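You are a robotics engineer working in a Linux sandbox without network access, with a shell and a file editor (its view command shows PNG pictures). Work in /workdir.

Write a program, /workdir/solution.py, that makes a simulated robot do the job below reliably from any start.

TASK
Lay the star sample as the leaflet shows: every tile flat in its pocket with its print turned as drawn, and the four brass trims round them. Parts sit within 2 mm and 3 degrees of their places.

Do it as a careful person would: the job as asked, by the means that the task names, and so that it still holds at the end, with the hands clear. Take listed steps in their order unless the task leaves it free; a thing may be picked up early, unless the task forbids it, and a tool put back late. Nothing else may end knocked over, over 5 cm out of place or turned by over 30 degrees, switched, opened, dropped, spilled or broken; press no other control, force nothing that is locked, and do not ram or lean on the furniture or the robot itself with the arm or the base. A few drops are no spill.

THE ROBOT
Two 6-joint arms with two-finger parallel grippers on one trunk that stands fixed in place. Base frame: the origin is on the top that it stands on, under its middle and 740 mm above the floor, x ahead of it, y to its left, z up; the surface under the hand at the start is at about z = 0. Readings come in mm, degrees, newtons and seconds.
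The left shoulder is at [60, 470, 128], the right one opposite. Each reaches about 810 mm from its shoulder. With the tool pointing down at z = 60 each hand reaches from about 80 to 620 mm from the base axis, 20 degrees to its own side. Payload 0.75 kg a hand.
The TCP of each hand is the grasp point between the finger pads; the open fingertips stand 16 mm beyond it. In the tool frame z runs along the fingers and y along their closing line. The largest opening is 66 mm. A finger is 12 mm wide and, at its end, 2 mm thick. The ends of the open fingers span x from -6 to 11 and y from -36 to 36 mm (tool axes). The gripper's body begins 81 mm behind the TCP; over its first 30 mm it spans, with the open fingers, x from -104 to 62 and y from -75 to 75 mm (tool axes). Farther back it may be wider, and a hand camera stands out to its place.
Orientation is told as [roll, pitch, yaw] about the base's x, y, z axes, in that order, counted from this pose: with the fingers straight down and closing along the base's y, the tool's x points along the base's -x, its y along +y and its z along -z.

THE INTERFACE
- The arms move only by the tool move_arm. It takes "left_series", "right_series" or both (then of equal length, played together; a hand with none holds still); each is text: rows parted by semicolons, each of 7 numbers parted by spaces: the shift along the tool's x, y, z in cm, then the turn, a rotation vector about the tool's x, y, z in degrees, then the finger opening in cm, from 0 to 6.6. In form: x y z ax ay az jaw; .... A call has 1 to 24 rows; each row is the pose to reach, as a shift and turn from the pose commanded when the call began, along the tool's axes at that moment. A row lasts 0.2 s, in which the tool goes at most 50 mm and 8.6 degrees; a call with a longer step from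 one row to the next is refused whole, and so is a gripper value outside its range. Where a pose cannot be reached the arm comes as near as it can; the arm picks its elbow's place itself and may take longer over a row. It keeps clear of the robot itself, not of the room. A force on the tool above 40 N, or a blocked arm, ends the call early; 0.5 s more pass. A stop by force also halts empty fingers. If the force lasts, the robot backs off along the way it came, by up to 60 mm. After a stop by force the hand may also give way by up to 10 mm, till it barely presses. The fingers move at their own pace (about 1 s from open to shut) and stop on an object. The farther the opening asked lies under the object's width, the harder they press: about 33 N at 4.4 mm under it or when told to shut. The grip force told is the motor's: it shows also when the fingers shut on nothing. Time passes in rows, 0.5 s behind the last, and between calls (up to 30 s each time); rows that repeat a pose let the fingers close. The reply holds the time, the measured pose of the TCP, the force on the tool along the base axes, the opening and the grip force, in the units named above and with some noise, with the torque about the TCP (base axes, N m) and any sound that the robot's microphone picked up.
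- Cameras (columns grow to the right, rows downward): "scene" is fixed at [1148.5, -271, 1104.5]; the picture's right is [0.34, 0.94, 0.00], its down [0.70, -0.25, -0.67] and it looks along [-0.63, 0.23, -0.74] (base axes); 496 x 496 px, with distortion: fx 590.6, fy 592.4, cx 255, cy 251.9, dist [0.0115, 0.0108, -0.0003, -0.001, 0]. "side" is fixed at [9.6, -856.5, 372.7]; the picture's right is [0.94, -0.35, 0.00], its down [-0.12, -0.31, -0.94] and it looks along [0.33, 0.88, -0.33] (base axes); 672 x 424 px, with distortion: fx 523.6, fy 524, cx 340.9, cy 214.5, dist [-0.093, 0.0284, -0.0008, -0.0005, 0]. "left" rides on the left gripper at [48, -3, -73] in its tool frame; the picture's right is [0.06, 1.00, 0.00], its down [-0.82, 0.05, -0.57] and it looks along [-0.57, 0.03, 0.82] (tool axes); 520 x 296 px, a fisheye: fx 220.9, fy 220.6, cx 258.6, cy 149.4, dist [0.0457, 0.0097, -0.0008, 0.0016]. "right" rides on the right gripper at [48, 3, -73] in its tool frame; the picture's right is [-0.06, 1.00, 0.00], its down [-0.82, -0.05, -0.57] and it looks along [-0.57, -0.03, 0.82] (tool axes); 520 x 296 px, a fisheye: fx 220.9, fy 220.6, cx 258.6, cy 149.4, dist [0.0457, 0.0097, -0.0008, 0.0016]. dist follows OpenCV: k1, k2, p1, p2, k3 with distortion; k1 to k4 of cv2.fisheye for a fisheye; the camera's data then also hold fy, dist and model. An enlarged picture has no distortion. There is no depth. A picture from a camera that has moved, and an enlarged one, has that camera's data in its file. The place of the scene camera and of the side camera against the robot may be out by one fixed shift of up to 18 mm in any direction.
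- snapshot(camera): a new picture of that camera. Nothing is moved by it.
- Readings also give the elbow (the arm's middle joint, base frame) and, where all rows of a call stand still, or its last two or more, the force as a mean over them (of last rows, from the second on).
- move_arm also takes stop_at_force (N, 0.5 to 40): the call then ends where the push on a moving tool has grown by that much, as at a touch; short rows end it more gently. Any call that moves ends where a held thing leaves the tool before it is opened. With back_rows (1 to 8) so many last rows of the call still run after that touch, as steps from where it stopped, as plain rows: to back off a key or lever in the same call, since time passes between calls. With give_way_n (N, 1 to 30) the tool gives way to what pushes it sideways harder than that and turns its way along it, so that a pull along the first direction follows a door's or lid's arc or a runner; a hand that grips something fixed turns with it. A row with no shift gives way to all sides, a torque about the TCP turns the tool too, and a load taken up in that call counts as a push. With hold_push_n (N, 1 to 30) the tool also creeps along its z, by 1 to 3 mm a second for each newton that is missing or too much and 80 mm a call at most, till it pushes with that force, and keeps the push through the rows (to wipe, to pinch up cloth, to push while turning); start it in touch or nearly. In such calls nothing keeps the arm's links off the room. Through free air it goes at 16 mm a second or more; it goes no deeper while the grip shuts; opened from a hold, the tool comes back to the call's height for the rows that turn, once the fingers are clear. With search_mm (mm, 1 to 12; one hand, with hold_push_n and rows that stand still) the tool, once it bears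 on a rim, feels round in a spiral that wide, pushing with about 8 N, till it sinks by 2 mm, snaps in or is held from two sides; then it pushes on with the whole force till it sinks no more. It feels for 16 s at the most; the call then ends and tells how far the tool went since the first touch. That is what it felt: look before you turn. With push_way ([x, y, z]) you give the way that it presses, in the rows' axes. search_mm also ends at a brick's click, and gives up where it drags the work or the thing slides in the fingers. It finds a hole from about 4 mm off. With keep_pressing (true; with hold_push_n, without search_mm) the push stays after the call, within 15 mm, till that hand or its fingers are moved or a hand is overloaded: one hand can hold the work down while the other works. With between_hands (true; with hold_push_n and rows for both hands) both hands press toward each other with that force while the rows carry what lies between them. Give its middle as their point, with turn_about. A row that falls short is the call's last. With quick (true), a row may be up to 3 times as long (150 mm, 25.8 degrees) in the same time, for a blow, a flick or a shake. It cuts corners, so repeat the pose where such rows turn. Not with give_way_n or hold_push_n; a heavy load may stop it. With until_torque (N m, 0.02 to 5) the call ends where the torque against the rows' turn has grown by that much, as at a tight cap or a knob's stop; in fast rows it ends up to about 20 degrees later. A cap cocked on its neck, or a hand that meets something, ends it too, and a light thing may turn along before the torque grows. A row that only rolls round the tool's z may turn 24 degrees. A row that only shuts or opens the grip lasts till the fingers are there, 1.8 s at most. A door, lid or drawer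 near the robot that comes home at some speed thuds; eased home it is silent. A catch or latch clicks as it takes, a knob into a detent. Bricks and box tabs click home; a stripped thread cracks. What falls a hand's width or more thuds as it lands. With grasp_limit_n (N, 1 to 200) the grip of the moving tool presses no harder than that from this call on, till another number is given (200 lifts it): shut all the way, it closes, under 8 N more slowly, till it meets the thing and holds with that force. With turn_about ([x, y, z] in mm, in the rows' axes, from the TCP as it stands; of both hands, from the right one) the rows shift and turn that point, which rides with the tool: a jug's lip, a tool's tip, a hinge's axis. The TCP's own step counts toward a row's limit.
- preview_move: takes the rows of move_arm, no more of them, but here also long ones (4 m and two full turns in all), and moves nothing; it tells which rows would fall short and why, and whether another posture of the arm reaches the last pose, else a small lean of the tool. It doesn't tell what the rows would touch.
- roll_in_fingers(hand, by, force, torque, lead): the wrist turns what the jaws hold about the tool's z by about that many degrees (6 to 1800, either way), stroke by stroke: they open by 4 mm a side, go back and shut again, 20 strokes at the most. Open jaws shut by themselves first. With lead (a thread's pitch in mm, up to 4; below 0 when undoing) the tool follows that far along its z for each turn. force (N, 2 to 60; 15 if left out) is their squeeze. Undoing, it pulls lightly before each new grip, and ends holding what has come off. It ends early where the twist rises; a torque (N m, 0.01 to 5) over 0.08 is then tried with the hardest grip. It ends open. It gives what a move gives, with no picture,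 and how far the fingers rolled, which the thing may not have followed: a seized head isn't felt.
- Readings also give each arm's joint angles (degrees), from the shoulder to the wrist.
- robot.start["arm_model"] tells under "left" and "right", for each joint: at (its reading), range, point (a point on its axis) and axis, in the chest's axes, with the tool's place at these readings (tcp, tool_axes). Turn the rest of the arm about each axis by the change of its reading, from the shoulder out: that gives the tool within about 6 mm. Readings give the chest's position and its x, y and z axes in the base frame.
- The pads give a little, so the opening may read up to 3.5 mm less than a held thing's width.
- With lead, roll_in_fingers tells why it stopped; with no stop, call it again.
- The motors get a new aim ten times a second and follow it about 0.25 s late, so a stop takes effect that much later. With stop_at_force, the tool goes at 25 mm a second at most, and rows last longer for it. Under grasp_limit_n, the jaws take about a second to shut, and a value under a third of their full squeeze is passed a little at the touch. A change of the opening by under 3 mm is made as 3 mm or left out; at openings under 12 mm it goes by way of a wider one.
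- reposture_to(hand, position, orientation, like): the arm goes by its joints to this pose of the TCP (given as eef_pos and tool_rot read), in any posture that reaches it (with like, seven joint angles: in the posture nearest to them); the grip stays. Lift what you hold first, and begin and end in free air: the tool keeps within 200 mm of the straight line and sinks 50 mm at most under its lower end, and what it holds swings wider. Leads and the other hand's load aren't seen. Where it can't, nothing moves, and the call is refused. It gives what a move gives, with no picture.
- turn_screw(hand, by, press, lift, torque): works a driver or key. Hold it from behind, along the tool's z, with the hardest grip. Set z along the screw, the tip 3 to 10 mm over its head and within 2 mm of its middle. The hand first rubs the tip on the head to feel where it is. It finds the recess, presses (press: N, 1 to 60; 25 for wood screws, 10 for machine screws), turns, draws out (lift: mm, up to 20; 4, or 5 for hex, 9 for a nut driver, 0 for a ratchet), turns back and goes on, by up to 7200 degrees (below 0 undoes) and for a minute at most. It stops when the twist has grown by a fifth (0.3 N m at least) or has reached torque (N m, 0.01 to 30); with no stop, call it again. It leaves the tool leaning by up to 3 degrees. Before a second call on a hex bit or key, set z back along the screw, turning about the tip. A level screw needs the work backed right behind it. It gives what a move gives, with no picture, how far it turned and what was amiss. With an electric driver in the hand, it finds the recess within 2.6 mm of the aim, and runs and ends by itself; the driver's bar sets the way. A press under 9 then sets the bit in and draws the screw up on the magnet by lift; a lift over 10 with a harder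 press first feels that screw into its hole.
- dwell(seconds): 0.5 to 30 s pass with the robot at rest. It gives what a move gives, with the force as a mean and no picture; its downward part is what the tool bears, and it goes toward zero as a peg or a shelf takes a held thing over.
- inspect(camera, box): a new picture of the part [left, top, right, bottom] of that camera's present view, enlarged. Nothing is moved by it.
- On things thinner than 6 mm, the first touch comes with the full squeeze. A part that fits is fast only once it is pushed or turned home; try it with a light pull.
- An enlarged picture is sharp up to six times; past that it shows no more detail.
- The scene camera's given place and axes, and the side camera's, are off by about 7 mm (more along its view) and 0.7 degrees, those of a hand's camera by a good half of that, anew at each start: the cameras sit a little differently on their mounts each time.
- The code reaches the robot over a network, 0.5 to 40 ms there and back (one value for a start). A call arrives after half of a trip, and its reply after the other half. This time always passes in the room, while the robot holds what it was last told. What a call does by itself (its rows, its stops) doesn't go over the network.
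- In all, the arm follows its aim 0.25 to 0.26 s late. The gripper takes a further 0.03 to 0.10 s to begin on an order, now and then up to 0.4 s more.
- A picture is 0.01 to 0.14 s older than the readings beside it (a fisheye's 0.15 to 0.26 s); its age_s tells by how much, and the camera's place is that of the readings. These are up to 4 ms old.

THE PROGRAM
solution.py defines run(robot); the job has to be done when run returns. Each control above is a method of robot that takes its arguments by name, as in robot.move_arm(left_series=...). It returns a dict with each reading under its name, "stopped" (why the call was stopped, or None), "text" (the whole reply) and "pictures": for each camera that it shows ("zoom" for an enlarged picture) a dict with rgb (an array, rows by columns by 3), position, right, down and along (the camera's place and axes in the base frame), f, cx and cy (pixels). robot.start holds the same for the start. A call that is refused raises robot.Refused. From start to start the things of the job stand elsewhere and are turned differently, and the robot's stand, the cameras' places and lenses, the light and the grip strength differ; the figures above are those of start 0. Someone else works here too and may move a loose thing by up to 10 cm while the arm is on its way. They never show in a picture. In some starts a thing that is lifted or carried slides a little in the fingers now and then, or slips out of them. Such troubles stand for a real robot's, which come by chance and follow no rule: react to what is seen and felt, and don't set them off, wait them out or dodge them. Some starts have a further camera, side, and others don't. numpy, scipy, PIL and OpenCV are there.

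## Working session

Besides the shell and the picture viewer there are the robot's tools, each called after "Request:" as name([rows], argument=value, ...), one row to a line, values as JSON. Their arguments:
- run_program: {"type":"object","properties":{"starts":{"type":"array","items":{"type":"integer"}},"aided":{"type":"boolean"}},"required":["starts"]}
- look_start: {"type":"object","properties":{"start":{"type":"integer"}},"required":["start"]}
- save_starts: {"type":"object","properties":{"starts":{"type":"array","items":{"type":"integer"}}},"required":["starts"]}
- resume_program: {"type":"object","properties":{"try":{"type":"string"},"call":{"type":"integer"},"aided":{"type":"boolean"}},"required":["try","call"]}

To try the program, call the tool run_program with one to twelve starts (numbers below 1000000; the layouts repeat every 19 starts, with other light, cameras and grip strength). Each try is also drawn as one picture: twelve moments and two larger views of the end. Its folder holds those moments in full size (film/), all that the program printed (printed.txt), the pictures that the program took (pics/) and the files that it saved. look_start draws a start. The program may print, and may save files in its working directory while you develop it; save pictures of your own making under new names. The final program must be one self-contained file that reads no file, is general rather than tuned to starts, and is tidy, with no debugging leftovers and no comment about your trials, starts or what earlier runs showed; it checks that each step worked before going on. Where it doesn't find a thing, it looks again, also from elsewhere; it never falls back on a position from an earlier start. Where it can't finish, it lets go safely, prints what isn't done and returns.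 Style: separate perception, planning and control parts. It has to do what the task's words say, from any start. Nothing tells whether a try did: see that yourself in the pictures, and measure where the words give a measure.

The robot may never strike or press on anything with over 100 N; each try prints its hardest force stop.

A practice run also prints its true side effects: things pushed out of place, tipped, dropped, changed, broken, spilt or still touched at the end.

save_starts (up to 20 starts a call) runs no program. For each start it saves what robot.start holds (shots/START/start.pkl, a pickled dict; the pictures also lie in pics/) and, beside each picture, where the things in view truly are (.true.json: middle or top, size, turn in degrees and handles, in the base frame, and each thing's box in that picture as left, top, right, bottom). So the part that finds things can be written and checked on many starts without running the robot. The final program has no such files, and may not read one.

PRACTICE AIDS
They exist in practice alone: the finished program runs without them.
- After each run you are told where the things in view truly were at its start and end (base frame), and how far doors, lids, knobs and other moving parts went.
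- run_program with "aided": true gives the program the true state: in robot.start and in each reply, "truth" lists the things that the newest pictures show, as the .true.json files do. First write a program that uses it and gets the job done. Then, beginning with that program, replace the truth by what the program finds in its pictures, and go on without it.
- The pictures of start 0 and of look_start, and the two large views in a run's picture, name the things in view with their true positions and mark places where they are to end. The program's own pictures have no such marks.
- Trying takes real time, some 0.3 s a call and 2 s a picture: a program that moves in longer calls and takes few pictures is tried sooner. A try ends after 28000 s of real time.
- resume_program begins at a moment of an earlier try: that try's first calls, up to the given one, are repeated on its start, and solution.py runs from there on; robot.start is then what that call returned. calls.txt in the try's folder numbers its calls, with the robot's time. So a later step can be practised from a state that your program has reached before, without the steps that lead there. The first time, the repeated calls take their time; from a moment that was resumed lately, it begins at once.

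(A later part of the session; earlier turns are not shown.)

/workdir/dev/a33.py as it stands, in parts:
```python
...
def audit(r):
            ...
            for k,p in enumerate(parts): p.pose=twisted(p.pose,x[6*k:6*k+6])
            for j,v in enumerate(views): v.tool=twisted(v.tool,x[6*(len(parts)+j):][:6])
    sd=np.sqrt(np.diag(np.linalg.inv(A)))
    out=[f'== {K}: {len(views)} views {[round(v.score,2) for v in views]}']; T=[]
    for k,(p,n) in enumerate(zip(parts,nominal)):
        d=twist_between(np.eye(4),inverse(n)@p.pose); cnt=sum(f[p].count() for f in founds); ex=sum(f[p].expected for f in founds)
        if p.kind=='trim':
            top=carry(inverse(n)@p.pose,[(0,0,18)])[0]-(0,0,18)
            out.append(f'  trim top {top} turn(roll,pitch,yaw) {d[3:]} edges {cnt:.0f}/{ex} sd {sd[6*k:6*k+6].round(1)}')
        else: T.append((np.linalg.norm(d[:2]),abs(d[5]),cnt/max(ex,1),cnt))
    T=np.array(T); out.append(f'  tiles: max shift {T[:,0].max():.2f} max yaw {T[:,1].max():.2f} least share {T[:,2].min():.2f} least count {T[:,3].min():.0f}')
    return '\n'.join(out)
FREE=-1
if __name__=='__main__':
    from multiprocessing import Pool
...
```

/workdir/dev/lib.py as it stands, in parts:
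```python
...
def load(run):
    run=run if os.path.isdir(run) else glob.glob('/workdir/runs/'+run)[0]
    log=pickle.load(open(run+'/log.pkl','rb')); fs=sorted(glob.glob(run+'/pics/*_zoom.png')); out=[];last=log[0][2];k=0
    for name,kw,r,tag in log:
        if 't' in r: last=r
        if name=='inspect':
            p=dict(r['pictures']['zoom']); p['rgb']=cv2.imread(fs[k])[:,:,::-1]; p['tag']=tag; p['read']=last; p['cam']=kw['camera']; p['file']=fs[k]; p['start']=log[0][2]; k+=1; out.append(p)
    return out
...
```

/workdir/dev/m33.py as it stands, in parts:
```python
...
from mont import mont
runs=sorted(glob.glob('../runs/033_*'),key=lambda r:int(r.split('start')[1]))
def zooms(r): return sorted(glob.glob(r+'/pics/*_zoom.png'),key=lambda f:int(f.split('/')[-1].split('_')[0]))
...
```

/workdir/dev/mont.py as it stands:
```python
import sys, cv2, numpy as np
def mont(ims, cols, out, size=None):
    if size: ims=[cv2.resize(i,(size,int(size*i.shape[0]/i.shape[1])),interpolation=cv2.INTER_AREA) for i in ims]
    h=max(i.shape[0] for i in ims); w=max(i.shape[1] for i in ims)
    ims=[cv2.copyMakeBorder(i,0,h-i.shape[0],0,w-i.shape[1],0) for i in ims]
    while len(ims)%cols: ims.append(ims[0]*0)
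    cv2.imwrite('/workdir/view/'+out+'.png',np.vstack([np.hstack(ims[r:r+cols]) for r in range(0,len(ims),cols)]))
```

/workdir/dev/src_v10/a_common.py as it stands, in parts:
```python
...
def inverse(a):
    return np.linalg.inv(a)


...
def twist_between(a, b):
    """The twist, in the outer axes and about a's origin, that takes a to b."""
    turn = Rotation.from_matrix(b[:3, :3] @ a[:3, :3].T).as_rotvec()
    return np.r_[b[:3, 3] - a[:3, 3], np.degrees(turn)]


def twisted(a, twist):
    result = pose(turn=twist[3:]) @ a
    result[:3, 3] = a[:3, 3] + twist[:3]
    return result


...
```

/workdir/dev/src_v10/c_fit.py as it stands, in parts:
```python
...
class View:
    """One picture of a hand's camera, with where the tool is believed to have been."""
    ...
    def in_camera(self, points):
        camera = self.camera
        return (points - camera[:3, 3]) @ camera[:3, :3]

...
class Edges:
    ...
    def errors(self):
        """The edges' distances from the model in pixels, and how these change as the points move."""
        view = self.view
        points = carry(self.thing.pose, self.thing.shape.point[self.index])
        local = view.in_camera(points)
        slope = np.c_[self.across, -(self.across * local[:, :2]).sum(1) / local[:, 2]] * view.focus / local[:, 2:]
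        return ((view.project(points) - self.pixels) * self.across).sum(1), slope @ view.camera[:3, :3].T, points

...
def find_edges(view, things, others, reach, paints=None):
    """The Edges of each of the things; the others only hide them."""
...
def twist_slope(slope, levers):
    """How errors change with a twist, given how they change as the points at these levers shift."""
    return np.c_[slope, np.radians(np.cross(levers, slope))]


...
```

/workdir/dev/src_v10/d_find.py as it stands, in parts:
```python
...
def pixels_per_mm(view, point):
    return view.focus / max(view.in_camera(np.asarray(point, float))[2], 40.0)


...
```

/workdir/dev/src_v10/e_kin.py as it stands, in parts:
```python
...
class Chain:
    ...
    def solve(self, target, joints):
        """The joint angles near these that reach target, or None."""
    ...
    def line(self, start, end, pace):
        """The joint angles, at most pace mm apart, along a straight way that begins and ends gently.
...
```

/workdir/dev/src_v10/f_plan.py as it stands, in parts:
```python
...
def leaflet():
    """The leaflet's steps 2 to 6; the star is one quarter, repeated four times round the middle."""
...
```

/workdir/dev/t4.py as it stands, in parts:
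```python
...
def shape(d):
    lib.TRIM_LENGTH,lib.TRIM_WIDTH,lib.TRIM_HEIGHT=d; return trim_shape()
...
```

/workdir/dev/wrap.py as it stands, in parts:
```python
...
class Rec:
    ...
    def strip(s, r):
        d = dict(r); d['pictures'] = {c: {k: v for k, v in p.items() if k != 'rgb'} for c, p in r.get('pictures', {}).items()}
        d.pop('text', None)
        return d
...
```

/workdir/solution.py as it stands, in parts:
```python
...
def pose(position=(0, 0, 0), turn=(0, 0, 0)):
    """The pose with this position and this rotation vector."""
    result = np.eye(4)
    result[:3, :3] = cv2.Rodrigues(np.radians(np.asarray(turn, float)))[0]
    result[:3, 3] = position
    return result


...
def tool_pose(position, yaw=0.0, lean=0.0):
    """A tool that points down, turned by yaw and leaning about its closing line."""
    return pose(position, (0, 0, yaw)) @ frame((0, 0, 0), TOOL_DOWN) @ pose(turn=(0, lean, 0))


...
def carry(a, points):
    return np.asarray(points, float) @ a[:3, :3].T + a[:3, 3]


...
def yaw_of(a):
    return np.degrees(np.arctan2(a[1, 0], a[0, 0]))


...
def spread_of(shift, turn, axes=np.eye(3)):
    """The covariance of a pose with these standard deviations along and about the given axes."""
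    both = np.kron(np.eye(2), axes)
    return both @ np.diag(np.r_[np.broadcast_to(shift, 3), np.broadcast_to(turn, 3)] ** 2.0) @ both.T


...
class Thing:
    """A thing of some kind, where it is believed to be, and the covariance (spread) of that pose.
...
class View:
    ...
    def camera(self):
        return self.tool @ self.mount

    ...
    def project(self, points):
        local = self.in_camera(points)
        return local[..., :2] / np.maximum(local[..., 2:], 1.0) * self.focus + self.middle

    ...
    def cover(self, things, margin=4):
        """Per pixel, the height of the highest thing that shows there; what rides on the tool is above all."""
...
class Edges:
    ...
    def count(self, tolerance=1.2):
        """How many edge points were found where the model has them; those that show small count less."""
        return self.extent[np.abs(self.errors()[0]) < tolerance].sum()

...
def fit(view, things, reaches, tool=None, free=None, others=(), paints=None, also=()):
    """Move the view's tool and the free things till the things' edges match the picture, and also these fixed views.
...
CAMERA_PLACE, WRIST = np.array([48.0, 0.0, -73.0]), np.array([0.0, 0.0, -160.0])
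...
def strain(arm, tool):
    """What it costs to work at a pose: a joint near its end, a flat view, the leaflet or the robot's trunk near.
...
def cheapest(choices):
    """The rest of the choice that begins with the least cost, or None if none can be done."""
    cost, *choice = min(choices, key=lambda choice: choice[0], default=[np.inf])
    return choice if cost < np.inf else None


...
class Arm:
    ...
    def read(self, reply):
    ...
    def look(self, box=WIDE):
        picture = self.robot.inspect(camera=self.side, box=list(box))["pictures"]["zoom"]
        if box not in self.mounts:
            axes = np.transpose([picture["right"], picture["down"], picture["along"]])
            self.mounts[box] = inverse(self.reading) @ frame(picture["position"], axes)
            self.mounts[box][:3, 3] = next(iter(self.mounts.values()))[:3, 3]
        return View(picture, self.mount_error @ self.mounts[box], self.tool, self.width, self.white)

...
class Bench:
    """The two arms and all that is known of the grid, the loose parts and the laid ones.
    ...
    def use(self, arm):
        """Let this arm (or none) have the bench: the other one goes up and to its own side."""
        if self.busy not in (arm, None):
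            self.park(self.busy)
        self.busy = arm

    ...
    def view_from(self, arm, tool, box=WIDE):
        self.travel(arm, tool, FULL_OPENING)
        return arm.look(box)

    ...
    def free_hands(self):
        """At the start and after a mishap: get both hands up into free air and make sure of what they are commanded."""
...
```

```bash
cd /workdir; cat dev/audit.py dev/au.py dev/wrap.py; for k in 52 53 330 100 675 560; do tail -1 runs/033_start$k/calls.txt; done; grep -n "^WIDE\|^CLOSE\|WIDE, " solution.py | head -3; sed -n 740,750p solution.py; ls runs | grep -v "^03[0-3]" | tail -30 | tr '\n' ' '
```

```text
def audit(job):
    b = job.bench
    for k, slot in enumerate(s for s in b.slots if s.kind == 'trim' and s.part):
        place = b.grid.pose @ slot.pose
        try:
            choices = []
            for arm in b.busy_first:
                for lean in (0, 10, -10, 18):
                    tool = tool_pose(carry(place, (0, -112, 130)), yaw_of(place) + 90, lean) @ pose(-CAMERA_PLACE)
                    choices.append((strain(arm, tool) + abs(lean) / 5 + (arm is not b.busy), arm, tool))
            arm, tool = cheapest(choices)
            view = b.view_from(arm, tool); b.sight_grid(arm, view, 1.5); n = view.number
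            u = arm.robot.snapshot(camera=arm.side)['pictures'][arm.side]
            d = view.in_camera(carry(place, (0, 0, 18))); r = np.hypot(d[0], d[1]); th = np.arctan2(r, d[2]); px = np.array([u['cx'], u['cy']]) + u['f'] * th * d[:2] / r
            box = tuple(int(v) for v in (*(px - 40), *(px + 40))); arm.look(box)
            dbg('audit', k, n, REC.npic - 1)
        except Exception as e: dbg('audit failed', k, repr(e))
    b.use(None)
_finish = Job.finish
def finish(self):
    _finish(self)
    if len(self.open_slots()) < 4: audit(self)
Job.finish = finish
from show import *
import re
rows=[]
for run in sys.argv[1:]:
    d=glob.glob('/workdir/runs/'+run)[0]; get,N=views(d); F=pickle.load(open(d+'/fits.pkl','rb'))
    for k,n,m in re.findall(r'audit (\d) (\d+) (\d+)',open(d+'/dbg.txt').read()):
        k,n,m=int(k),int(n),int(m); v0,f=get(n); v,_=get(m); v.tool=v0.tool
        G=[P for kind,P,c,e in f[-1]['things'] if kind=='grid'][0]
        place=G@[s for s in leaflet() if s.kind=='trim'][k].pose
        cam=carry(inverse(place),v.camera[:3,3]); ang=np.degrees(np.arctan2(cam[2]-18,-cam[1]))
        u=np.arange(-20,14,0.05); x=np.arange(4,22,0.25)
        pts=np.stack(np.meshgrid(u,x,[18.0],indexing='xy'),-1)[:,:,0][...,[1,0,2]]
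        im=v.sample(v.project(carry(place,pts))); prof=im.mean(0)
        g=np.abs(np.gradient(cv2.GaussianBlur(np.log(prof+8)[None],(0,0),2)[0],axis=0)).sum(1)
        outer=u[(u>3)&(u<12)][g[(u>3)&(u<12)].argmax()]
        inner=u[(u>-9)&(u<-2)][g[(u>-9)&(u<-2)].argmax()]
        print(run,k,'elev %.0f inner %.2f outer %.2f width %.2f'%(ang,inner,outer,outer-inner))
        s=cv2.resize(np.clip(im*1.2,0,255).astype(np.uint8)[:36,:,::-1],None,fx=2,fy=1)
        for t in (-6,6): cv2.line(s,(int((t+20)*40),0),(int((t+20)*40),8),(0,0,255),1)
        cv2.putText(s,'%s %d'%(run[4:],k),(5,20),0,0.6,(0,0,255),2); rows.append(s); rows.append(np.zeros((2,s.shape[1],3),np.uint8))
cv2.imwrite('/workdir/view/a.png',np.vstack(rows))

# ---------------- development wrapper ----------------
import pickle, time, traceback
np.set_printoptions(precision=2, suppress=True, linewidth=200)
class Rec:
    def __init__(s, robot):
        s.robot = robot; s.log = [('start', {}, s.strip(robot.start), None)]; s.start = robot.start; s.Refused = robot.Refused; s.tag = None; s.npic = 0; s.fits = []; s.t = 0
    def strip(s, r):
        d = dict(r); d['pictures'] = {c: {k: v for k, v in p.items() if k != 'rgb'} for c, p in r.get('pictures', {}).items()}
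        d.pop('text', None)
        return d
    def __getattr__(s, name):
        def f(**kw):
            r = getattr(s.robot, name)(**kw)
            if name == 'inspect': s.npic += 1
            s.t = r.get('t', s.t)
            s.log.append((name, kw, s.strip(r), s.tag)); return r
        return f
    def save(s): pickle.dump(s.log, open('log.pkl', 'wb')); pickle.dump(s.fits, open('fits.pkl', 'wb'))
REC = None
def dbg(*a):
    with open('dbg.txt', 'a') as f: print('[%d p%d t%.0f]' % (len(REC.log) - 1, REC.npic - 1, REC.t), *a, file=f)
    if str(a[0])[:3].isupper(): print('[%d]' % (len(REC.log) - 1), *[str(x)[:90] for x in a])
STATES = {}
def checkpoint(bench):
    robots = [a.robot for a in bench.arms]
    def plain(x):
        if isinstance(x, Thing): return (x.kind, x.pose, x.spread, x.rough)
    STATES[len(REC.log) - 1] = pickle.dumps(dict(arms=[{k: v for k, v in vars(a).items() if k in ('offsets', 'drift', 'sag', 'slack', 'mounts', 'mount_error', 'white', 'opening', 'command')} for a in bench.arms],
        grid=bench.grid.pose, loose=[plain(p) for p in bench.loose], laid=[plain(s.part) for s in bench.slots], busy=bench.arms.index(bench.busy) if bench.busy else None, start={k: REC.start[k] for k in ('arm_model', 'chest position')}, boards=bench.boards))
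    pickle.dump(STATES, open('states.pkl', 'wb'))
def restore(robot, text):
    import base64
    d = pickle.loads(base64.b64decode(text)); robot.start = {**d['start'], **robot.start}; robot.log[0][2].update(d['start']); job = Job(robot); bench = job.bench
    def thing(x):
        if x: t = Thing(x[0], x[1]); t.spread = x[2]; t.rough = len(x) > 3 and x[3]; return t
    for a, v in zip(bench.arms, d['arms']): vars(a).update(v)
    bench.grid.pose, bench.loose, bench.busy = d['grid'], [thing(x) for x in d['loose']], None if d['busy'] is None else bench.arms[d['busy']]
    bench.boards = d['boards']
    for s, x in zip(bench.slots, d['laid']): s.part = thing(x)
    return job
_look = Arm.look
def look(self, *a, **k):
    v = _look(self, *a, **k); v.number = REC.npic - 1; v.side = self.side; v.white = self.white; return v
Arm.look = look
_fit = fit
def fit(view, things, *a, **k):
    before = view.tool.copy(); f = _fit(view, things, *a, **k)
    REC.fits.append(dict(n=getattr(view, 'number', -1), side=getattr(view, 'side', None), white=getattr(view, 'white', None), before=before, tool=view.tool.copy(), mount=view.mount, opening=view.opening, things=[(t.kind, t.pose.copy(), f[t].count(), f[t].expected) for t in things]))
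    return f
_run = globals().get('experiment') or run
def run(robot):
    global REC
    REC = Rec(robot); t0 = time.process_time()
    try: _run(REC)
    except Exception: print(traceback.format_exc())
    finally: print('cpu %.0f s, sim %.0f s, calls %d, pictures %d' % (time.process_time() - t0, REC.t, len(REC.log), REC.npic)); REC.save()
_look2 = Arm.look
def look2(self, *a, **k):
    v = _look2(self, *a, **k); REC.fits.append(dict(n=v.number, side=v.side, white=v.white, before=v.tool, tool=v.tool, mount=v.mount, opening=v.opening, things=[], hold=self.load.pose if self.load else None)); return v
Arm.look = look2
STUDIES = []
def record_study(bench, view, slanted, place, known, seen):
    dbg('   study', place[:2, 3], ' '.join('%.0f/%.2f/%.2f/%.0f/%.0f' % (s / 8, e[0].share(), e[1].share(), np.degrees(np.arctan2(e[0].thing.pose[2, 1], e[0].thing.pose[2, 2])), e[0].thing.middle[2]) for s, e in sorted(identify_trim.fits, key=lambda x: -x[0])[:6]), seen and (seen.middle, round(yaw_of(seen.pose), 1), seen.pose[2, :3]))
    vs = [view, slanted]
    if globals().get('CHAOS') and any(np.linalg.norm(place[:2, 3] - p) < 150 for p in DROPS[-1:]):
        try: vs.append(bench.view_down(place, aside=-SLANT_ASIDE * np.sign(view.tool[:3, 0] @ place[:3, 1])))
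        except Mishap: pass
    STUDIES.append(dict(views=[(v.number, v.tool) for v in vs], place=place, grid=bench.grid.pose, known=[(t.kind, t.pose) for t in known if t.kind != 'grid'], seen=seen and seen.pose))
    pickle.dump(STUDIES, open('studies.pkl', 'wb'))
568 862.3 s move_arm
594 895.1 s move_arm
583 900.2 s move_arm
585 881.2 s move_arm
788 1209.8 s move_arm
602 961.2 s move_arm
1173:WIDE, CLOSE = (112, 0, 408, 296), (150, 0, 370, 220)
1437:    def view_down(self, place, box=WIDE, **way):
1697:        self.sight_part(arm, part, WIDE, 4.0 if is_trim else 7.0)
def misfit(view, part, place, others):
    """How far a part's upper corners show from those of its place, along and across it; inf if it does not show."""
    reaches = narrowing(4 * pixels_per_mm(view, part.position))
    edges = refine_loose(view, part, others, reaches, 3.0, 4.0)
    if edges.share(1.6) < 0.6 or not (shows_ends(edges, others) if part.kind == "trim" else shows_print(view, part)):
        return np.full(2, np.inf)
    upper, camera = part.shape.corners[part.shape.corners[:, 2] > 0], carry(inverse(place), view.camera[:3, 3])
    rays = carry(inverse(place) @ part.pose, upper) - camera
    return np.abs(camera + rays * (upper - camera)[:, 2:] / rays[:, 2:] - upper).max(0)[:2]


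027_start19 027_start23 027_start27 027_start33 027_start34 027_start35 028_start18 028_start22 028_start24 028_start25 028_start26 028_start28 028_start29 028_start30 028_start31 028_start36 028_start39 028_start40 029_start41 029_start42 029_start43 029_start44 029_start45 029_start46 029_start47 029_start48 029_start49 029_start50 029_start51 029_start55 
```

Request:
save_starts(starts=[52,53,54,79,100,215,330,445,560,675,1000,2027])

```text
shots/52: start.pkl, pics/000_scene.true.json, pics/000_right.true.json, pics/000_left.true.json, pics/000_side.true.json
shots/53: start.pkl, pics/000_scene.true.json, pics/000_right.true.json, pics/000_left.true.json, pics/000_side.true.json
shots/54: start.pkl, pics/000_scene.true.json, pics/000_right.true.json, pics/000_left.true.json, pics/000_side.true.json
shots/79: start.pkl, pics/000_scene.true.json, pics/000_right.true.json, pics/000_left.true.json, pics/000_side.true.json
shots/100: start.pkl, pics/000_scene.true.json, pics/000_right.true.json, pics/000_left.true.json, pics/000_side.true.json
shots/215: start.pkl, pics/000_scene.true.json, pics/000_right.true.json, pics/000_left.true.json, pics/000_side.true.json
shots/330: start.pkl, pics/000_scene.true.json, pics/000_right.true.json, pics/000_left.true.json, pics/000_side.true.json
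shots/445: start.pkl, pics/000_scene.true.json, pics/000_right.true.json, pics/000_left.true.json, pics/000_side.true.json
shots/560: start.pkl, pics/000_scene.true.json, pics/000_right.true.json, pics/000_left.true.json, pics/000_side.true.json
shots/675: start.pkl, pics/000_scene.true.json, pics/000_right.true.json, pics/000_left.true.json, pics/000_side.true.json
shots/1000: start.pkl, pics/000_scene.true.json, pics/000_right.true.json, pics/000_left.true.json, pics/000_side.true.json
shots/2027: start.pkl, pics/000_scene.true.json, pics/000_right.true.json, pics/000_left.true.json, pics/000_side.true.json
```

```bash
cd /workdir; sed -n 1604,1618p solution.py; sed -n 824,835p solution.py; sed -n 1061,1083p solution.py
```

```text
    def free_hands(self):
        """At the start and after a mishap: get both hands up into free air and make sure of what they are commanded."""
        for arm in self.busy_first[::-1]:
            if not arm.holds and arm.load:
                arm.load, arm.opening = None, arm.load.opening
            try:
                self.rise(arm, TRAVEL_HEIGHT + 10)
            except Mishap as mishap:
                print(f"The {arm.side} hand did not rise freely: {mishap}")
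            above = at_least(arm.tool, TRAVEL_HEIGHT + 15)
            arm.reseat(above if arm is self.busy and arm.reaches(above) else self.parking(arm))


# ======================================================================================================
# Control: taking parts and laying them
class Chain:
    """Where an arm's six joints put its tool, and back."""

    JOINTS = [0, 1, 3, 4, 5, 6]

    def __init__(self, start, side):
        model, chest = start["arm_model"][side], np.array(start["chest position"], float)
        self.rest, self.range, axes, points = (np.array(model[key], float)[self.JOINTS]
                                               for key in ("at", "range", "axis", "point"))
        self.axes, self.points = unit(axes), points + chest
        self.tool = frame(model["tcp"] + chest, np.array(model["tool_axes"]).T)

def strain(arm, tool):
    """What it costs to work at a pose: a joint near its end, a flat view, the leaflet or the robot's trunk near.

    A pose at which something has gone wrong before costs more, so that the next try is made another way.
    """
    joints = arm.chain.reach(at_least(tool, TRAVEL_HEIGHT + 5), arm.offsets)
    if joints is None or joints[2] < 30 or not 22 < joints[4] < 121 or abs(joints[5]) > 167:
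        return np.inf
    sight, body = unit(tool[:3, :3] @ (FINGERTIP - CAMERA_PLACE)), carry(tool, HAND_BODY)
    excess = [(abs(joints[2] - 100) - 35) / 8, (42 - joints[4]) / 5, (abs(joints[5]) - 120) / 40,
              (np.degrees(np.arccos(-sight[2])) - 28) / 8, ((body[:, 0] - body[:, 2] / 2).max() - 470) / 15,
              (120 - np.linalg.norm(carry(tool, WRIST)[:2])) / 10]
    failed = sum((np.abs(twist_between(tool, each)) < (20, 20, 60, 8, 8, 25)).all() for each in arm.troubles)
    return (np.maximum(excess, 0) ** 2).sum() + 3 * failed


def stretch(arm, *places):
    """A quick measure of how hard it is for an arm to reach these places."""
    return sum((np.linalg.norm(place[:2, 3] - arm.chain.points[0, :2]) / 560) ** 12 for place in places)


def cheapest(choices):
    """The rest of the choice that begins with the least cost, or None if none can be done."""
```

```bash
cd /workdir/dev; cat > audit2.py <<'E'

# ---------------- temporary measuring program (resumed from the end of a try) ----------------
import pickle, traceback
def run(robot):
    class R:
        start = {**MODEL, **robot.start}
        def __getattr__(s, n): return getattr(robot, n)
    b = Bench(R()); b.grid.pose = G = pose((*GRID[:2], 0), (0, 0, GRID[2]))
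    tiles = [Thing(s.kind, G @ s.pose) for s in b.slots if s.kind != 'trim']
    trims = [Thing(s.kind, G @ s.pose) for s in b.slots if s.kind == 'trim']
    b.free_hands(); out = []
    def locate(arm, v):
        T, best = v.tool, None
        for t in sorted(itertools.product((-3, 0, 3), (-3, 0, 3)), key=np.linalg.norm):
            v.tool = T @ pose(CAMERA_PLACE) @ pose(turn=(*t, 0)) @ pose(-CAMERA_PLACE)
            f = fit(v, tiles, (25, 16, 10, 6, 3, 2), tool=spread_of(10, 4), others=trims)
            sc = sum(e.count() for e in f.values()) / max(sum(e.expected for e in f.values()), 1)
            if best is None or sc > best[0]: best = (sc, v.tool)
            if sc > 0.8: break
        v.tool = best[1]; return best[0]
    def pixel(v, u, point):
        d = (point - v.camera[:3, 3]) @ v.camera[:3, :3] @ v.mount[:3, :3].T @ u['axes']
        r = np.hypot(d[0], d[1]); th = np.arctan2(r, d[2]); k = u['dist']
        return np.array([u['cx'], u['cy']]) + u['f'] * th * (1 + k[0] * th ** 2 + k[1] * th ** 4) * d[:2] / r
    spots = [(0, 0, 175, 0), (0, 0, 175, 180), (0, 0, 175, 90), (0, 0, 175, -90), (70, 70, 150, 45), (-70, 70, 150, 135), (-70, -70, 150, -135), (70, -70, 150, -45)]
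    targets = [carry(G @ pose(turn=(0, 0, a)), p) for a in (0, 90, 180, 270) for p in ((113.5, 113.5, 32), (0, 113.5, 32))]
    fish = {}
    for x, y, z, yaw in spots:
        try:
            choices = []
            for arm in b.busy_first:
                for lean, turn in itertools.product((0, 10, 18, 26), (0, 45, -45, 90, -90) if x else (0,)):
                    tool = tool_pose(carry(G, (x, y, z)), yaw_of(G) + yaw + turn, lean) @ pose(-CAMERA_PLACE)
                    choices.append((strain(arm, tool) + abs(lean - 18) / 5 + (arm is not b.busy) + abs(turn) / 45, arm, tool))
            if cheapest(choices) is None: print('no pose', x, y, yaw); continue
            arm, tool = cheapest(choices); v = b.view_from(arm, tool); robot.dwell(seconds=1.0); v = arm.look(); sc = locate(arm, v)
            if arm.side not in fish:
                u = dict(robot.snapshot(camera=arm.side)['pictures'][arm.side]); u['axes'] = arm.reading[:3, :3].T @ np.array([u['right'], u['down'], u['along']]).T
                u.setdefault('dist', (0.0457, 0.0097)); fish[arm.side] = u
            shots = [v]
            for k, p in enumerate(targets):
                px = pixel(v, fish[arm.side], p)
                if np.linalg.norm(p - v.camera[:3, 3]) < 225 and (px > 30).all() and (px < (490, 266)).all() and v.cover([])[tuple(np.clip(v.project(p), 0, 519).astype(int)[::-1])] < 1e3:
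                    c = np.clip(px, 44, (476, 252)); w = arm.look(tuple(int(a) for a in (*(c - 43), *(c + 43)))); w.tool = v.tool; w.target = k; shots.append(w)
            print(arm.side, x, y, yaw, round(sc, 2), [w.target for w in shots[1:]])
            for w in shots: w.rgb = w.rgb.astype(np.float16)
            out.append([dict(vars(w), score=sc, landmarks=None) for w in shots])
        except Exception: print(traceback.format_exc())
    b.use(None); pickle.dump((G, out), open('audit.pkl', 'wb'))
E
cat > ab.py <<'E'
import sys,pickle,json
K=sys.argv[1]; s=pickle.load(open(f'../shots/{K}/start.pkl','rb')); g=json.load(open(f'../shots/{K}/pics/000_scene.true.json'))['things'][0]
assert 'grid' in str(g)
m=json.loads(json.dumps({k:s[k] for k in ('arm_model','chest position')},default=lambda a:a.tolist()))
open('../solution.py','w').write(open('final_v10.py').read()+f"\nMODEL={m!r}\nGRID={[*g['centre'][:2],(g['yaw']+45)%90-45]!r}\n"+open('audit2.py').read())
E
python3 ab.py 52 && python3 -m py_compile ../solution.py && grep -n "^GRID" ../solution.py
```

```text
2018:GRID=[319.0, 1.0, -2.0]
```

Request:
resume_program(try="033_start52", call=568)

```text
start 52: the program ran to its end; ended at 993 s after 79 calls; force stops 0; side effects: none; picture: runs/035_start52/film.png
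truly, at the start (base frame, mm): tile setting grid middle [319.0, 1.0, 10.0], turned -92.0 degrees; point tile middle [232.0, 212.0, 18.0], turned -180.0 degrees; point tile middle [301.0, 196.0, 18.0], turned -103.0 degrees; point tile middle [376.0, 212.0, 18.0], turned 177.0 degrees; corner tile middle [450.0, 193.0, 18.0], turned -52.0 degrees; point tile middle [232.0, 290.0, 18.0], turned -90.0 degrees; centre tile middle [314.0, 305.0, 18.0], turned -2.0 degrees; centre tile middle [379.0, 300.0, 18.0], turned -94.0 degrees; centre tile middle [448.0, 290.0, 18.0], turned 88.0 degrees; point tile middle [232.0, -192.0, 18.0], turned 0.0 degrees; point tile middle [304.0, -192.0, 18.0], turned 89.0 degrees; corner tile middle [376.0, -192.0, 18.0], turned 178.0 degrees; corner tile middle [448.0, -192.0, 18.0], turned 92.0 degrees; centre tile middle [232.0, -270.0, 18.0], turned 177.0 degrees; point tile middle [304.0, -270.0, 18.0], turned 180.0 degrees; corner tile middle [376.0, -270.0, 18.0], turned 87.0 degrees
truly, at the end (base frame, mm): tile setting grid middle [319.0, 1.0, 10.0], turned -92.0 degrees; point tile middle [347.0, 80.0, 20.0], turned 88.0 degrees; point tile middle [295.0, 81.0, 20.0], turned -2.0 degrees; point tile middle [399.0, 25.0, 20.0], turned -92.0 degrees; corner tile middle [400.0, 78.0, 20.0], turned -92.0 degrees; point tile middle [240.0, 30.0, 20.0], turned 178.0 degrees; centre tile middle [346.0, 27.0, 20.0], turned -2.0 degrees; centre tile middle [292.0, -25.0, 20.0], turned 178.0 degrees; centre tile middle [293.0, 29.0, 20.0], turned 88.0 degrees; point tile middle [397.0, -28.0, 20.0], turned -2.0 degrees; point tile middle [290.0, -78.0, 20.0], turned -92.0 degrees; corner tile middle [237.0, -76.0, 20.0], turned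 88.0 degrees; corner tile middle [242.0, 83.0, 20.0], turned -92.0 degrees; centre tile middle [345.0, -26.0, 20.0], turned -92.0 degrees; point tile middle [238.0, -23.0, 20.0], turned 88.0 degrees; corner tile middle [396.0, -80.0, 20.0], turned 88.0 degrees
right 0 0 0 0.81 [5, 7]
right 0 0 180 0.84 [1, 3, 5]
left 0 0 90 0.83 [1, 3, 7]
right 0 0 -90 0.87 [3, 5, 7]
left 70 70 45 0.8 [0]
left -70 70 135 0.78 [1, 2, 3]
right -70 -70 -135 0.87 [3, 4, 5]
right 70 -70 -45 0.92 [6]
```

```bash
cd /workdir; cp dev/final_v10.py solution.py; cmp solution.py runs/033_start52/solution.py && echo "restored = file of run 033"; ls runs | tail -4; ls -la runs/035_start52 runs/034* 2>/dev/null | head -40; cat runs/035_start52/printed.txt
```

```text
restored = file of run 033
033_start560
033_start675
033_start79
035_start52
runs/035_start52:
total 44168
drwxr-xr-x   4 agent agent     4096 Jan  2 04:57 .
drwxr-xr-x 118 agent agent     4096 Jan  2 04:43 ..
-rw-r--r--   1 agent agent 43835320 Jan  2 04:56 audit.pkl
-rw-r--r--   1 agent agent    13148 Jan  1  1970 calls.txt
drwxr-xr-x   2 agent agent     4096 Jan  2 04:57 film
-rw-r--r--   1 agent agent  1242212 Jan  1  1970 film.png
drwxr-xr-x   2 agent agent     4096 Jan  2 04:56 pics
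-rw-r--r--   1 agent agent      222 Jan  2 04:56 printed.txt
-rw-r--r--   1 agent agent   106547 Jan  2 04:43 solution.py
right 0 0 0 0.81 [5, 7]
right 0 0 180 0.84 [1, 3, 5]
left 0 0 90 0.83 [1, 3, 7]
right 0 0 -90 0.87 [3, 5, 7]
left 70 70 45 0.8 [0]
left -70 70 135 0.78 [1, 2, 3]
right -70 -70 -135 0.87 [3, 4, 5]
right 70 -70 -45 0.92 [6]
```

```bash
cd /workdir/dev; cat > a35.py <<'E'
from lib import *
def load_audit(run):
    G,out=pickle.load(open(glob.glob('/workdir/runs/'+run)[0]+'/audit.pkl','rb')); groups=[]
    for shots in out:
        g=[]
        for d in shots:
            v=View.__new__(View); vars(v).update(d); v.rgb=v.rgb.astype(np.float32); g.append(v)
        groups.append(g)
    return G,groups
def bundle(G,groups):
    slots=leaflet(); parts=[Thing(s.kind,G@s.pose) for s in slots]; nominal=[p.pose.copy() for p in parts]; N=6*(len(groups)+len(parts))
    for reach in (4,3,2,2):
        founds=[[find_edges(v,parts,[],reach*(1 if i==0 else 2.5)) for i,v in enumerate(g)] for g in groups]
        for scale in (1.5,.8,.5):
            A=np.zeros((N,N)); b=np.zeros(N)
            for k,p in enumerate(parts):
                S=np.linalg.inv(spread_of(5,5) if p.kind=='trim' else spread_of((.5,.5,.05),(.05,.05,1)))
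                A[6*k:6*k+6,6*k:6*k+6]=S; b[6*k:6*k+6]=S@twist_between(p.pose,nominal[k])
            for j,g in enumerate(groups):
                o=6*(len(parts)+j); A[o:o+6,o:o+6]+=np.eye(6)*1e-4
                for i,(v,found) in enumerate(zip(g,founds[j])):
                    z=1 if i==0 else 2.5
                    for k,p in enumerate(parts):
                        e=found[p]; err,slope,pts=e.errors()
                        if not len(err): continue
                        rows=np.zeros((len(err),N)); rows[:,o:o+6]=-twist_slope(slope,pts-v.tool[:3,3]); rows[:,6*k:6*k+6]=twist_slope(slope,pts-p.position)
                        w=e.weight/(1+(err/scale/z)**2)**2/(0.5*z)**2; A+=rows.T@(rows*w[:,None]); b-=rows.T@(w*err)
            x=np.linalg.solve(A,b)
            for k,p in enumerate(parts): p.pose=twisted(p.pose,x[6*k:6*k+6])
            for j,g in enumerate(groups):
                T=twisted(g[0].tool,x[6*(len(parts)+j):][:6])
                for v in g: v.tool=T
    C=np.linalg.inv(A)
    for k,(p,n) in enumerate(zip(parts,nominal)):
        if p.kind=='trim':
            d=twist_between(np.eye(4),inverse(n)@p.pose); B=np.kron(np.eye(2),n[:3,:3].T); sd=np.sqrt(np.diag(B@C[6*k:6*k+6,6*k:6*k+6]@B.T))
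            print('trim middle (along,out,up)',carry(inverse(n)@p.pose,[(0,0,9)])[0]-(0,0,9),'roll,pitch,yaw',d[3:],'sd',sd.round(1))
    return parts,nominal
if __name__=='__main__':
    G,groups=load_audit(sys.argv[1]); parts,nominal=bundle(G,groups); ims=[]
    trims=[Thing('trim',n) for p,n in zip(parts,nominal) if p.kind=='trim']
    for g in groups:
        for v in g[1:]:
            if v.target%2==0:
                im=(255*np.clip(v.rgb[:,:,::-1]/255,0,1)**.8).astype(np.uint8).copy()
                for t in trims:
                    c=t.corners; c=c[c[:,2]>25]
                    for a in v.project(c[v.in_camera(c)[:,2]>20]): cv2.drawMarker(im,tuple(a.round().astype(int)),(0,0,255),cv2.MARKER_CROSS,12,1)
                p=carry(G@pose(turn=(0,0,45*v.target)),(113.5,113.5,32)); s=pixels_per_mm(v,p)
                cv2.line(im,(10,505),(10+int(2*s),505),(255,255,255),4); cv2.putText(im,'2 mm',(10,495),0,.6,(255,255,255),2); ims.append(im)
    mont(ims,2,'a')
    mont([(255*np.clip(v.rgb[:,:,::-1]/255,0,1)**.8).astype(np.uint8) for g in groups for v in g[1:] if v.target%2],4,'b',380)
E
python3 a35.py '035_start52'
```

```text
trim middle (along,out,up) [-0.79 -0.03  0.43] roll,pitch,yaw [-1.51  0.39  0.08] sd [0.4 0.4 0.5 0.9 0.5 0.3]
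trim middle (along,out,up) [ 1.11  0.35 -0.11] roll,pitch,yaw [-1.88 -0.57 -0.38] sd [0.4 0.4 0.5 1.2 0.6 0.3]
trim middle (along,out,up) [ 0.35 -0.21 -0.65] roll,pitch,yaw [-1.13  0.61  0.17] sd [0.4 0.3 0.3 0.8 0.5 0.2]
trim middle (along,out,up) [ 0.06  0.54 -0.57] roll,pitch,yaw [-0.74  0.76  0.25] sd [0.4 0.3 0.4 0.8 0.6 0.2]
```

View /workdir/view/a.png

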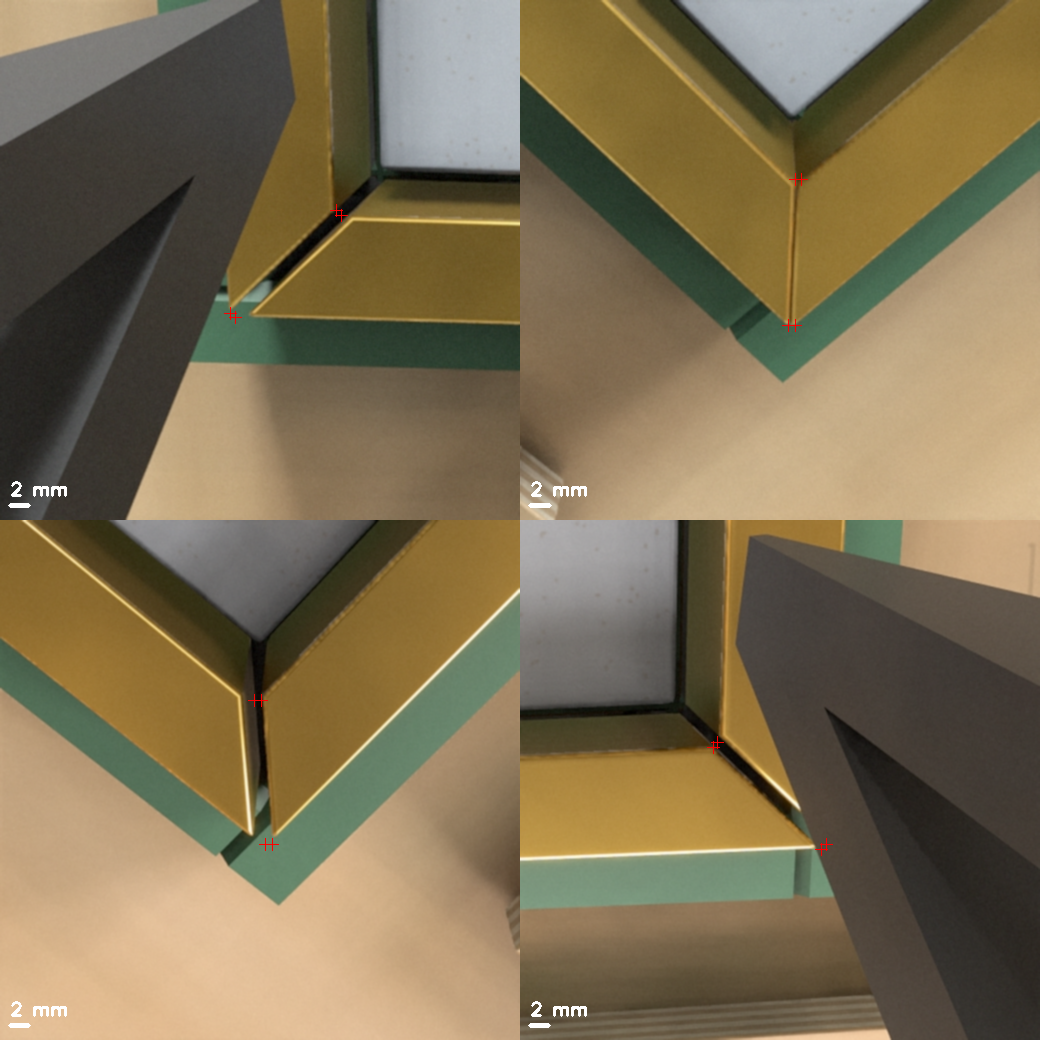

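```bash
cd /workdir/dev; cat > ab.py <<'E'
import glob,pickle,json
D={}
for r in glob.glob('../runs/033_*'):
    K=r.split('start')[1]; s=pickle.load(open(f'../shots/{K}/start.pkl','rb')); g=json.load(open(f'../shots/{K}/pics/000_scene.true.json'))['things'][0]
    assert 'grid' in str(g)
    n,t=open(r+'/calls.txt').read().strip().split('\n')[-1].split()[:2]; print(K,n,t)
    m=json.loads(json.dumps({k:s[k] for k in ('arm_model','chest position')},default=lambda a:a.tolist()))
    D[float(t)]=(K,m,[*g['centre'][:2],(g['yaw']+45)%90-45])
src=open('audit2.py').read().replace("def run(robot):\n","def run(robot):\n    K, MODEL, GRID = ENDS[min(ENDS, key=lambda t: abs(t - robot.start['t']))]; print('measuring', K)\n")
open('../solution.py','w').write(open('final_v10.py').read()+f"\nENDS={D!r}\n"+src)
E
python3 ab.py && python3 -m py_compile ../solution.py
```

```text
53 594 895.1
675 788 1209.8
2027 663 968.9
54 618 908.1
560 602 961.2
52 568 862.3
330 583 900.2
79 606 906.2
215 738 1156.5
100 585 881.2
1000 637 954.8
445 617 898.9
```

Request:
resume_program(try="033_start53", call=594)

```text
start 53: the program ran to its end; ended at 1003 s after 69 calls; force stops 0; side effects: none; picture: runs/036_start53/film.png
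truly, at the start (base frame, mm): tile setting grid middle [320.0, 61.0, 10.0], turned -93.0 degrees; point tile middle [232.0, 262.0, 18.0], turned -180.0 degrees; point tile middle [304.0, 262.0, 18.0], turned 1.0 degrees; point tile middle [376.0, 262.0, 18.0], turned 177.0 degrees; corner tile middle [448.0, 262.0, 18.0], turned 2.0 degrees; point tile middle [232.0, 340.0, 18.0], turned -90.0 degrees; centre tile middle [304.0, 340.0, 18.0], turned 93.0 degrees; centre tile middle [376.0, 340.0, 18.0], turned -176.0 degrees; centre tile middle [448.0, 340.0, 18.0], turned 88.0 degrees; point tile middle [232.0, -142.0, 18.0], turned 0.0 degrees; point tile middle [304.0, -142.0, 18.0], turned 89.0 degrees; corner tile middle [376.0, -142.0, 18.0], turned 178.0 degrees; corner tile middle [448.0, -142.0, 18.0], turned 92.0 degrees; centre tile middle [232.0, -220.0, 18.0], turned 177.0 degrees; point tile middle [304.0, -220.0, 18.0], turned 180.0 degrees; corner tile middle [376.0, -220.0, 18.0], turned 87.0 degrees
truly, at the end (base frame, mm): tile setting grid middle [320.0, 61.0, 10.0], turned -93.0 degrees; point tile middle [351.0, 138.0, 20.0], turned 87.0 degrees; point tile middle [298.0, 142.0, 20.0], turned -3.0 degrees; point tile middle [401.0, 82.0, 20.0], turned -93.0 degrees; corner tile middle [404.0, 135.0, 20.0], turned 177.0 degrees; point tile middle [242.0, 92.0, 20.0], turned 176.0 degrees; centre tile middle [345.0, 33.0, 20.0], turned -93.0 degrees; centre tile middle [348.0, 86.0, 20.0], turned -3.0 degrees; centre tile middle [295.0, 89.0, 20.0], turned 87.0 degrees; point tile middle [239.0, 39.0, 20.0], turned 87.0 degrees; point tile middle [289.0, -17.0, 20.0], turned -94.0 degrees; corner tile middle [236.0, -14.0, 20.0], turned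 -3.0 degrees; corner tile middle [245.0, 144.0, 20.0], turned 177.0 degrees; centre tile middle [292.0, 36.0, 20.0], turned 177.0 degrees; point tile middle [398.0, 29.0, 20.0], turned -3.0 degrees; corner tile middle [395.0, -23.0, 20.0], turned -93.0 degrees
measuring 53
left 0 0 0 0.85 [1, 5, 7]
left 0 0 180 0.91 [1, 3, 5]
left 0 0 90 0.79 [1, 3, 7]
right 0 0 -90 0.86 [3, 5, 7]
left 70 70 45 0.94 []
left -70 70 135 0.81 []
left -70 -70 -135 0.85 [4]
right 70 -70 -45 0.85 [6]
```

Request:
resume_program(try="033_start330", call=583)

```text
start 330: the program ran to its end; ended at 1009 s after 72 calls; force stops 0; side effects: none; picture: runs/037_start330/film.png
truly, at the start (base frame, mm): tile setting grid middle [310.0, 9.0, 10.0], turned -95.0 degrees; point tile middle [232.0, 212.0, 18.0], turned -180.0 degrees; point tile middle [304.0, 212.0, 18.0], turned 1.0 degrees; point tile middle [376.0, 212.0, 18.0], turned 177.0 degrees; corner tile middle [448.0, 212.0, 18.0], turned 2.0 degrees; point tile middle [232.0, 290.0, 18.0], turned -90.0 degrees; centre tile middle [304.0, 290.0, 18.0], turned 93.0 degrees; centre tile middle [376.0, 290.0, 18.0], turned -176.0 degrees; centre tile middle [448.0, 290.0, 18.0], turned 88.0 degrees; point tile middle [232.0, -192.0, 18.0], turned 0.0 degrees; point tile middle [304.0, -192.0, 18.0], turned 89.0 degrees; corner tile middle [376.0, -192.0, 18.0], turned 178.0 degrees; corner tile middle [448.0, -192.0, 18.0], turned 92.0 degrees; centre tile middle [232.0, -270.0, 18.0], turned 177.0 degrees; point tile middle [304.0, -270.0, 18.0], turned 180.0 degrees; corner tile middle [376.0, -270.0, 18.0], turned 87.0 degrees
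truly, at the end (base frame, mm): tile setting grid middle [310.0, 9.0, 10.0], turned -95.0 degrees; point tile middle [291.0, 90.0, 20.0], turned -5.0 degrees; point tile middle [392.0, 28.0, 20.0], turned -95.0 degrees; point tile middle [344.0, 85.0, 20.0], turned 85.0 degrees; corner tile middle [396.0, 81.0, 20.0], turned -6.0 degrees; point tile middle [233.0, 42.0, 20.0], turned 175.0 degrees; centre tile middle [339.0, 33.0, 20.0], turned -4.0 degrees; centre tile middle [286.0, 37.0, 20.0], turned 85.0 degrees; centre tile middle [282.0, -15.0, 20.0], turned 175.0 degrees; point tile middle [330.0, -73.0, 20.0], turned 175.0 degrees; point tile middle [229.0, -11.0, 20.0], turned 85.0 degrees; corner tile middle [238.0, 95.0, 20.0], turned 86.0 degrees; corner tile middle [383.0, -77.0, 20.0], turned -5.0 degrees; centre tile middle [335.0, -19.0, 20.0], turned -95.0 degrees; point tile middle [278.0, -68.0, 20.0], turned -95.0 degrees; corner tile middle [225.0, -63.0, 20.0], turned -95.0 degrees
measuring 330
left 0 0 0 0.88 [7]
left 0 0 180 0.88 [1, 3, 5]
left 0 0 90 0.83 [1, 3, 7]
right 0 0 -90 0.87 [3, 5, 7]
left 70 70 45 0.85 [0]
left -70 70 135 0.71 [1, 2, 3]
left -70 -70 -135 0.91 [4]
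right 70 -70 -45 0.87 [5, 6, 7]
```

Request:
resume_program(try="033_start100", call=585)

```text
start 100: the program ran to its end; ended at 998 s after 73 calls; force stops 0; side effects: none; picture: runs/038_start100/film.png
truly, at the start (base frame, mm): tile setting grid middle [317.0, 14.0, 10.0], turned -83.0 degrees; point tile middle [238.0, 218.0, 18.0], turned -177.0 degrees; point tile middle [310.0, 221.0, 18.0], turned 4.0 degrees; point tile middle [382.0, 225.0, 18.0], turned 180.0 degrees; corner tile middle [454.0, 228.0, 18.0], turned 5.0 degrees; point tile middle [234.0, 296.0, 18.0], turned -87.0 degrees; centre tile middle [306.0, 299.0, 18.0], turned 95.0 degrees; centre tile middle [378.0, 302.0, 18.0], turned -173.0 degrees; centre tile middle [450.0, 306.0, 18.0], turned 90.0 degrees; point tile middle [232.0, -192.0, 18.0], turned 0.0 degrees; point tile middle [304.0, -192.0, 18.0], turned 89.0 degrees; corner tile middle [376.0, -192.0, 18.0], turned 178.0 degrees; corner tile middle [448.0, -192.0, 18.0], turned 92.0 degrees; centre tile middle [232.0, -270.0, 18.0], turned 177.0 degrees; point tile middle [304.0, -270.0, 18.0], turned 180.0 degrees; corner tile middle [376.0, -270.0, 18.0], turned 87.0 degrees
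truly, at the end (base frame, mm): tile setting grid middle [317.0, 14.0, 10.0], turned -83.0 degrees; point tile middle [334.0, 96.0, 20.0], turned 97.0 degrees; point tile middle [282.0, 90.0, 20.0], turned 7.0 degrees; point tile middle [393.0, 49.0, 20.0], turned -83.0 degrees; corner tile middle [387.0, 102.0, 20.0], turned -174.0 degrees; point tile middle [235.0, 31.0, 20.0], turned -173.0 degrees; centre tile middle [288.0, 37.0, 20.0], turned 97.0 degrees; centre tile middle [294.0, -15.0, 20.0], turned -173.0 degrees; centre tile middle [341.0, 43.0, 20.0], turned 7.0 degrees; point tile middle [301.0, -68.0, 20.0], turned -83.0 degrees; point tile middle [400.0, -3.0, 20.0], turned 7.0 degrees; corner tile middle [229.0, 83.0, 20.0], turned 96.0 degrees; corner tile middle [248.0, -75.0, 20.0], turned 7.0 degrees; centre tile middle [347.0, -9.0, 20.0], turned -83.0 degrees; point tile middle [242.0, -22.0, 20.0], turned 97.0 degrees; corner tile middle [406.0, -56.0, 20.0], turned -173.0 degrees
measuring 100
left 0 0 0 0.8 [1, 7]
left 0 0 180 0.81 [1, 3, 5]
left 0 0 90 0.8 [1, 3, 7]
right 0 0 -90 0.85 [3, 5, 7]
left 70 70 45 0.84 [0, 1, 7]
left -70 70 135 0.73 [1, 2, 3]
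right -70 -70 -135 0.87 [4]
right 70 -70 -45 0.87 []
```

```bash
cd /workdir; cp solution.py dev/measure_build.py; cp dev/final_v10.py solution.py; cmp solution.py runs/033_start52/solution.py && echo "restored = file of run 033"
cd dev; for r in 036_start53 037_start330 038_start100; do echo == $r; python3 a35.py $r; cp ../view/a.png ../view/c_$r.png; done
python3 - <<'E'
import cv2,numpy as np
from mont import mont
ims=[]
for r in ('036_start53','037_start330','038_start100'):
    im=cv2.imread(f'../view/c_{r}.png'); t=[im[i:i+520,j:j+520].copy() for i in range(0,im.shape[0],520) for j in (0,520)]
    t=(t+[t[0]*0]*4)[:4]
    for x in t: cv2.putText(x,r[4:],(5,25),0,.9,(255,255,255),2)
    ims+=t
mont(ims,4,'a',400)
E
```

```text
restored = file of run 033
== 036_start53
trim middle (along,out,up) [ 0.65  0.93 -0.24] roll,pitch,yaw [ 2.82 -0.51 -0.31] sd [0.8 0.8 0.5 2.3 0.7 0.4]
trim middle (along,out,up) [-0.68  0.44 -0.48] roll,pitch,yaw [-1.82 -0.23 -0.17] sd [0.4 0.4 0.5 0.8 0.5 0.3]
trim middle (along,out,up) [ 0.49 -0.09 -0.52] roll,pitch,yaw [-0.31  0.04  0.2 ] sd [0.3 0.2 0.3 0.7 0.5 0.2]
trim middle (along,out,up) [ 0.78  0.66 -0.98] roll,pitch,yaw [-0.8   0.26  0.14] sd [0.6 0.3 0.3 1.1 0.5 0.3]
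== 037_start330
trim middle (along,out,up) [0.23 0.42 0.01] roll,pitch,yaw [-1.3   0.   -0.21] sd [0.4 1.  0.5 3.3 0.6 0.3]
trim middle (along,out,up) [-0.92 -0.56  0.83] roll,pitch,yaw [-1.18 -0.44 -0.51] sd [0.3 0.2 0.3 0.8 0.4 0.2]
trim middle (along,out,up) [ 0.52  0.54 -0.78] roll,pitch,yaw [-0.51  0.06  0.06] sd [0.3 0.2 0.4 0.5 0.4 0.2]
trim middle (along,out,up) [-1.35  0.73 -0.5 ] roll,pitch,yaw [-0.31 -0.14 -0.07] sd [0.4 0.3 0.3 0.8 0.5 0.2]
== 038_start100
trim middle (along,out,up) [0.22 0.37 0.08] roll,pitch,yaw [-0.85 -0.    0.19] sd [0.3 0.2 0.3 0.6 0.4 0.2]
trim middle (along,out,up) [-0.61  0.25 -0.55] roll,pitch,yaw [-0.29 -0.47 -0.24] sd [0.4 0.5 0.4 1.5 0.6 0.3]
trim middle (along,out,up) [-0.1   0.49 -1.43] roll,pitch,yaw [-0.35 -0.28 -0.14] sd [0.6 0.8 0.7 1.9 0.6 0.4]
trim middle (along,out,up) [ 0.5   0.88 -0.91] roll,pitch,yaw [-0.6   0.9   0.41] sd [0.4 0.4 0.5 0.7 0.6 0.3]
```

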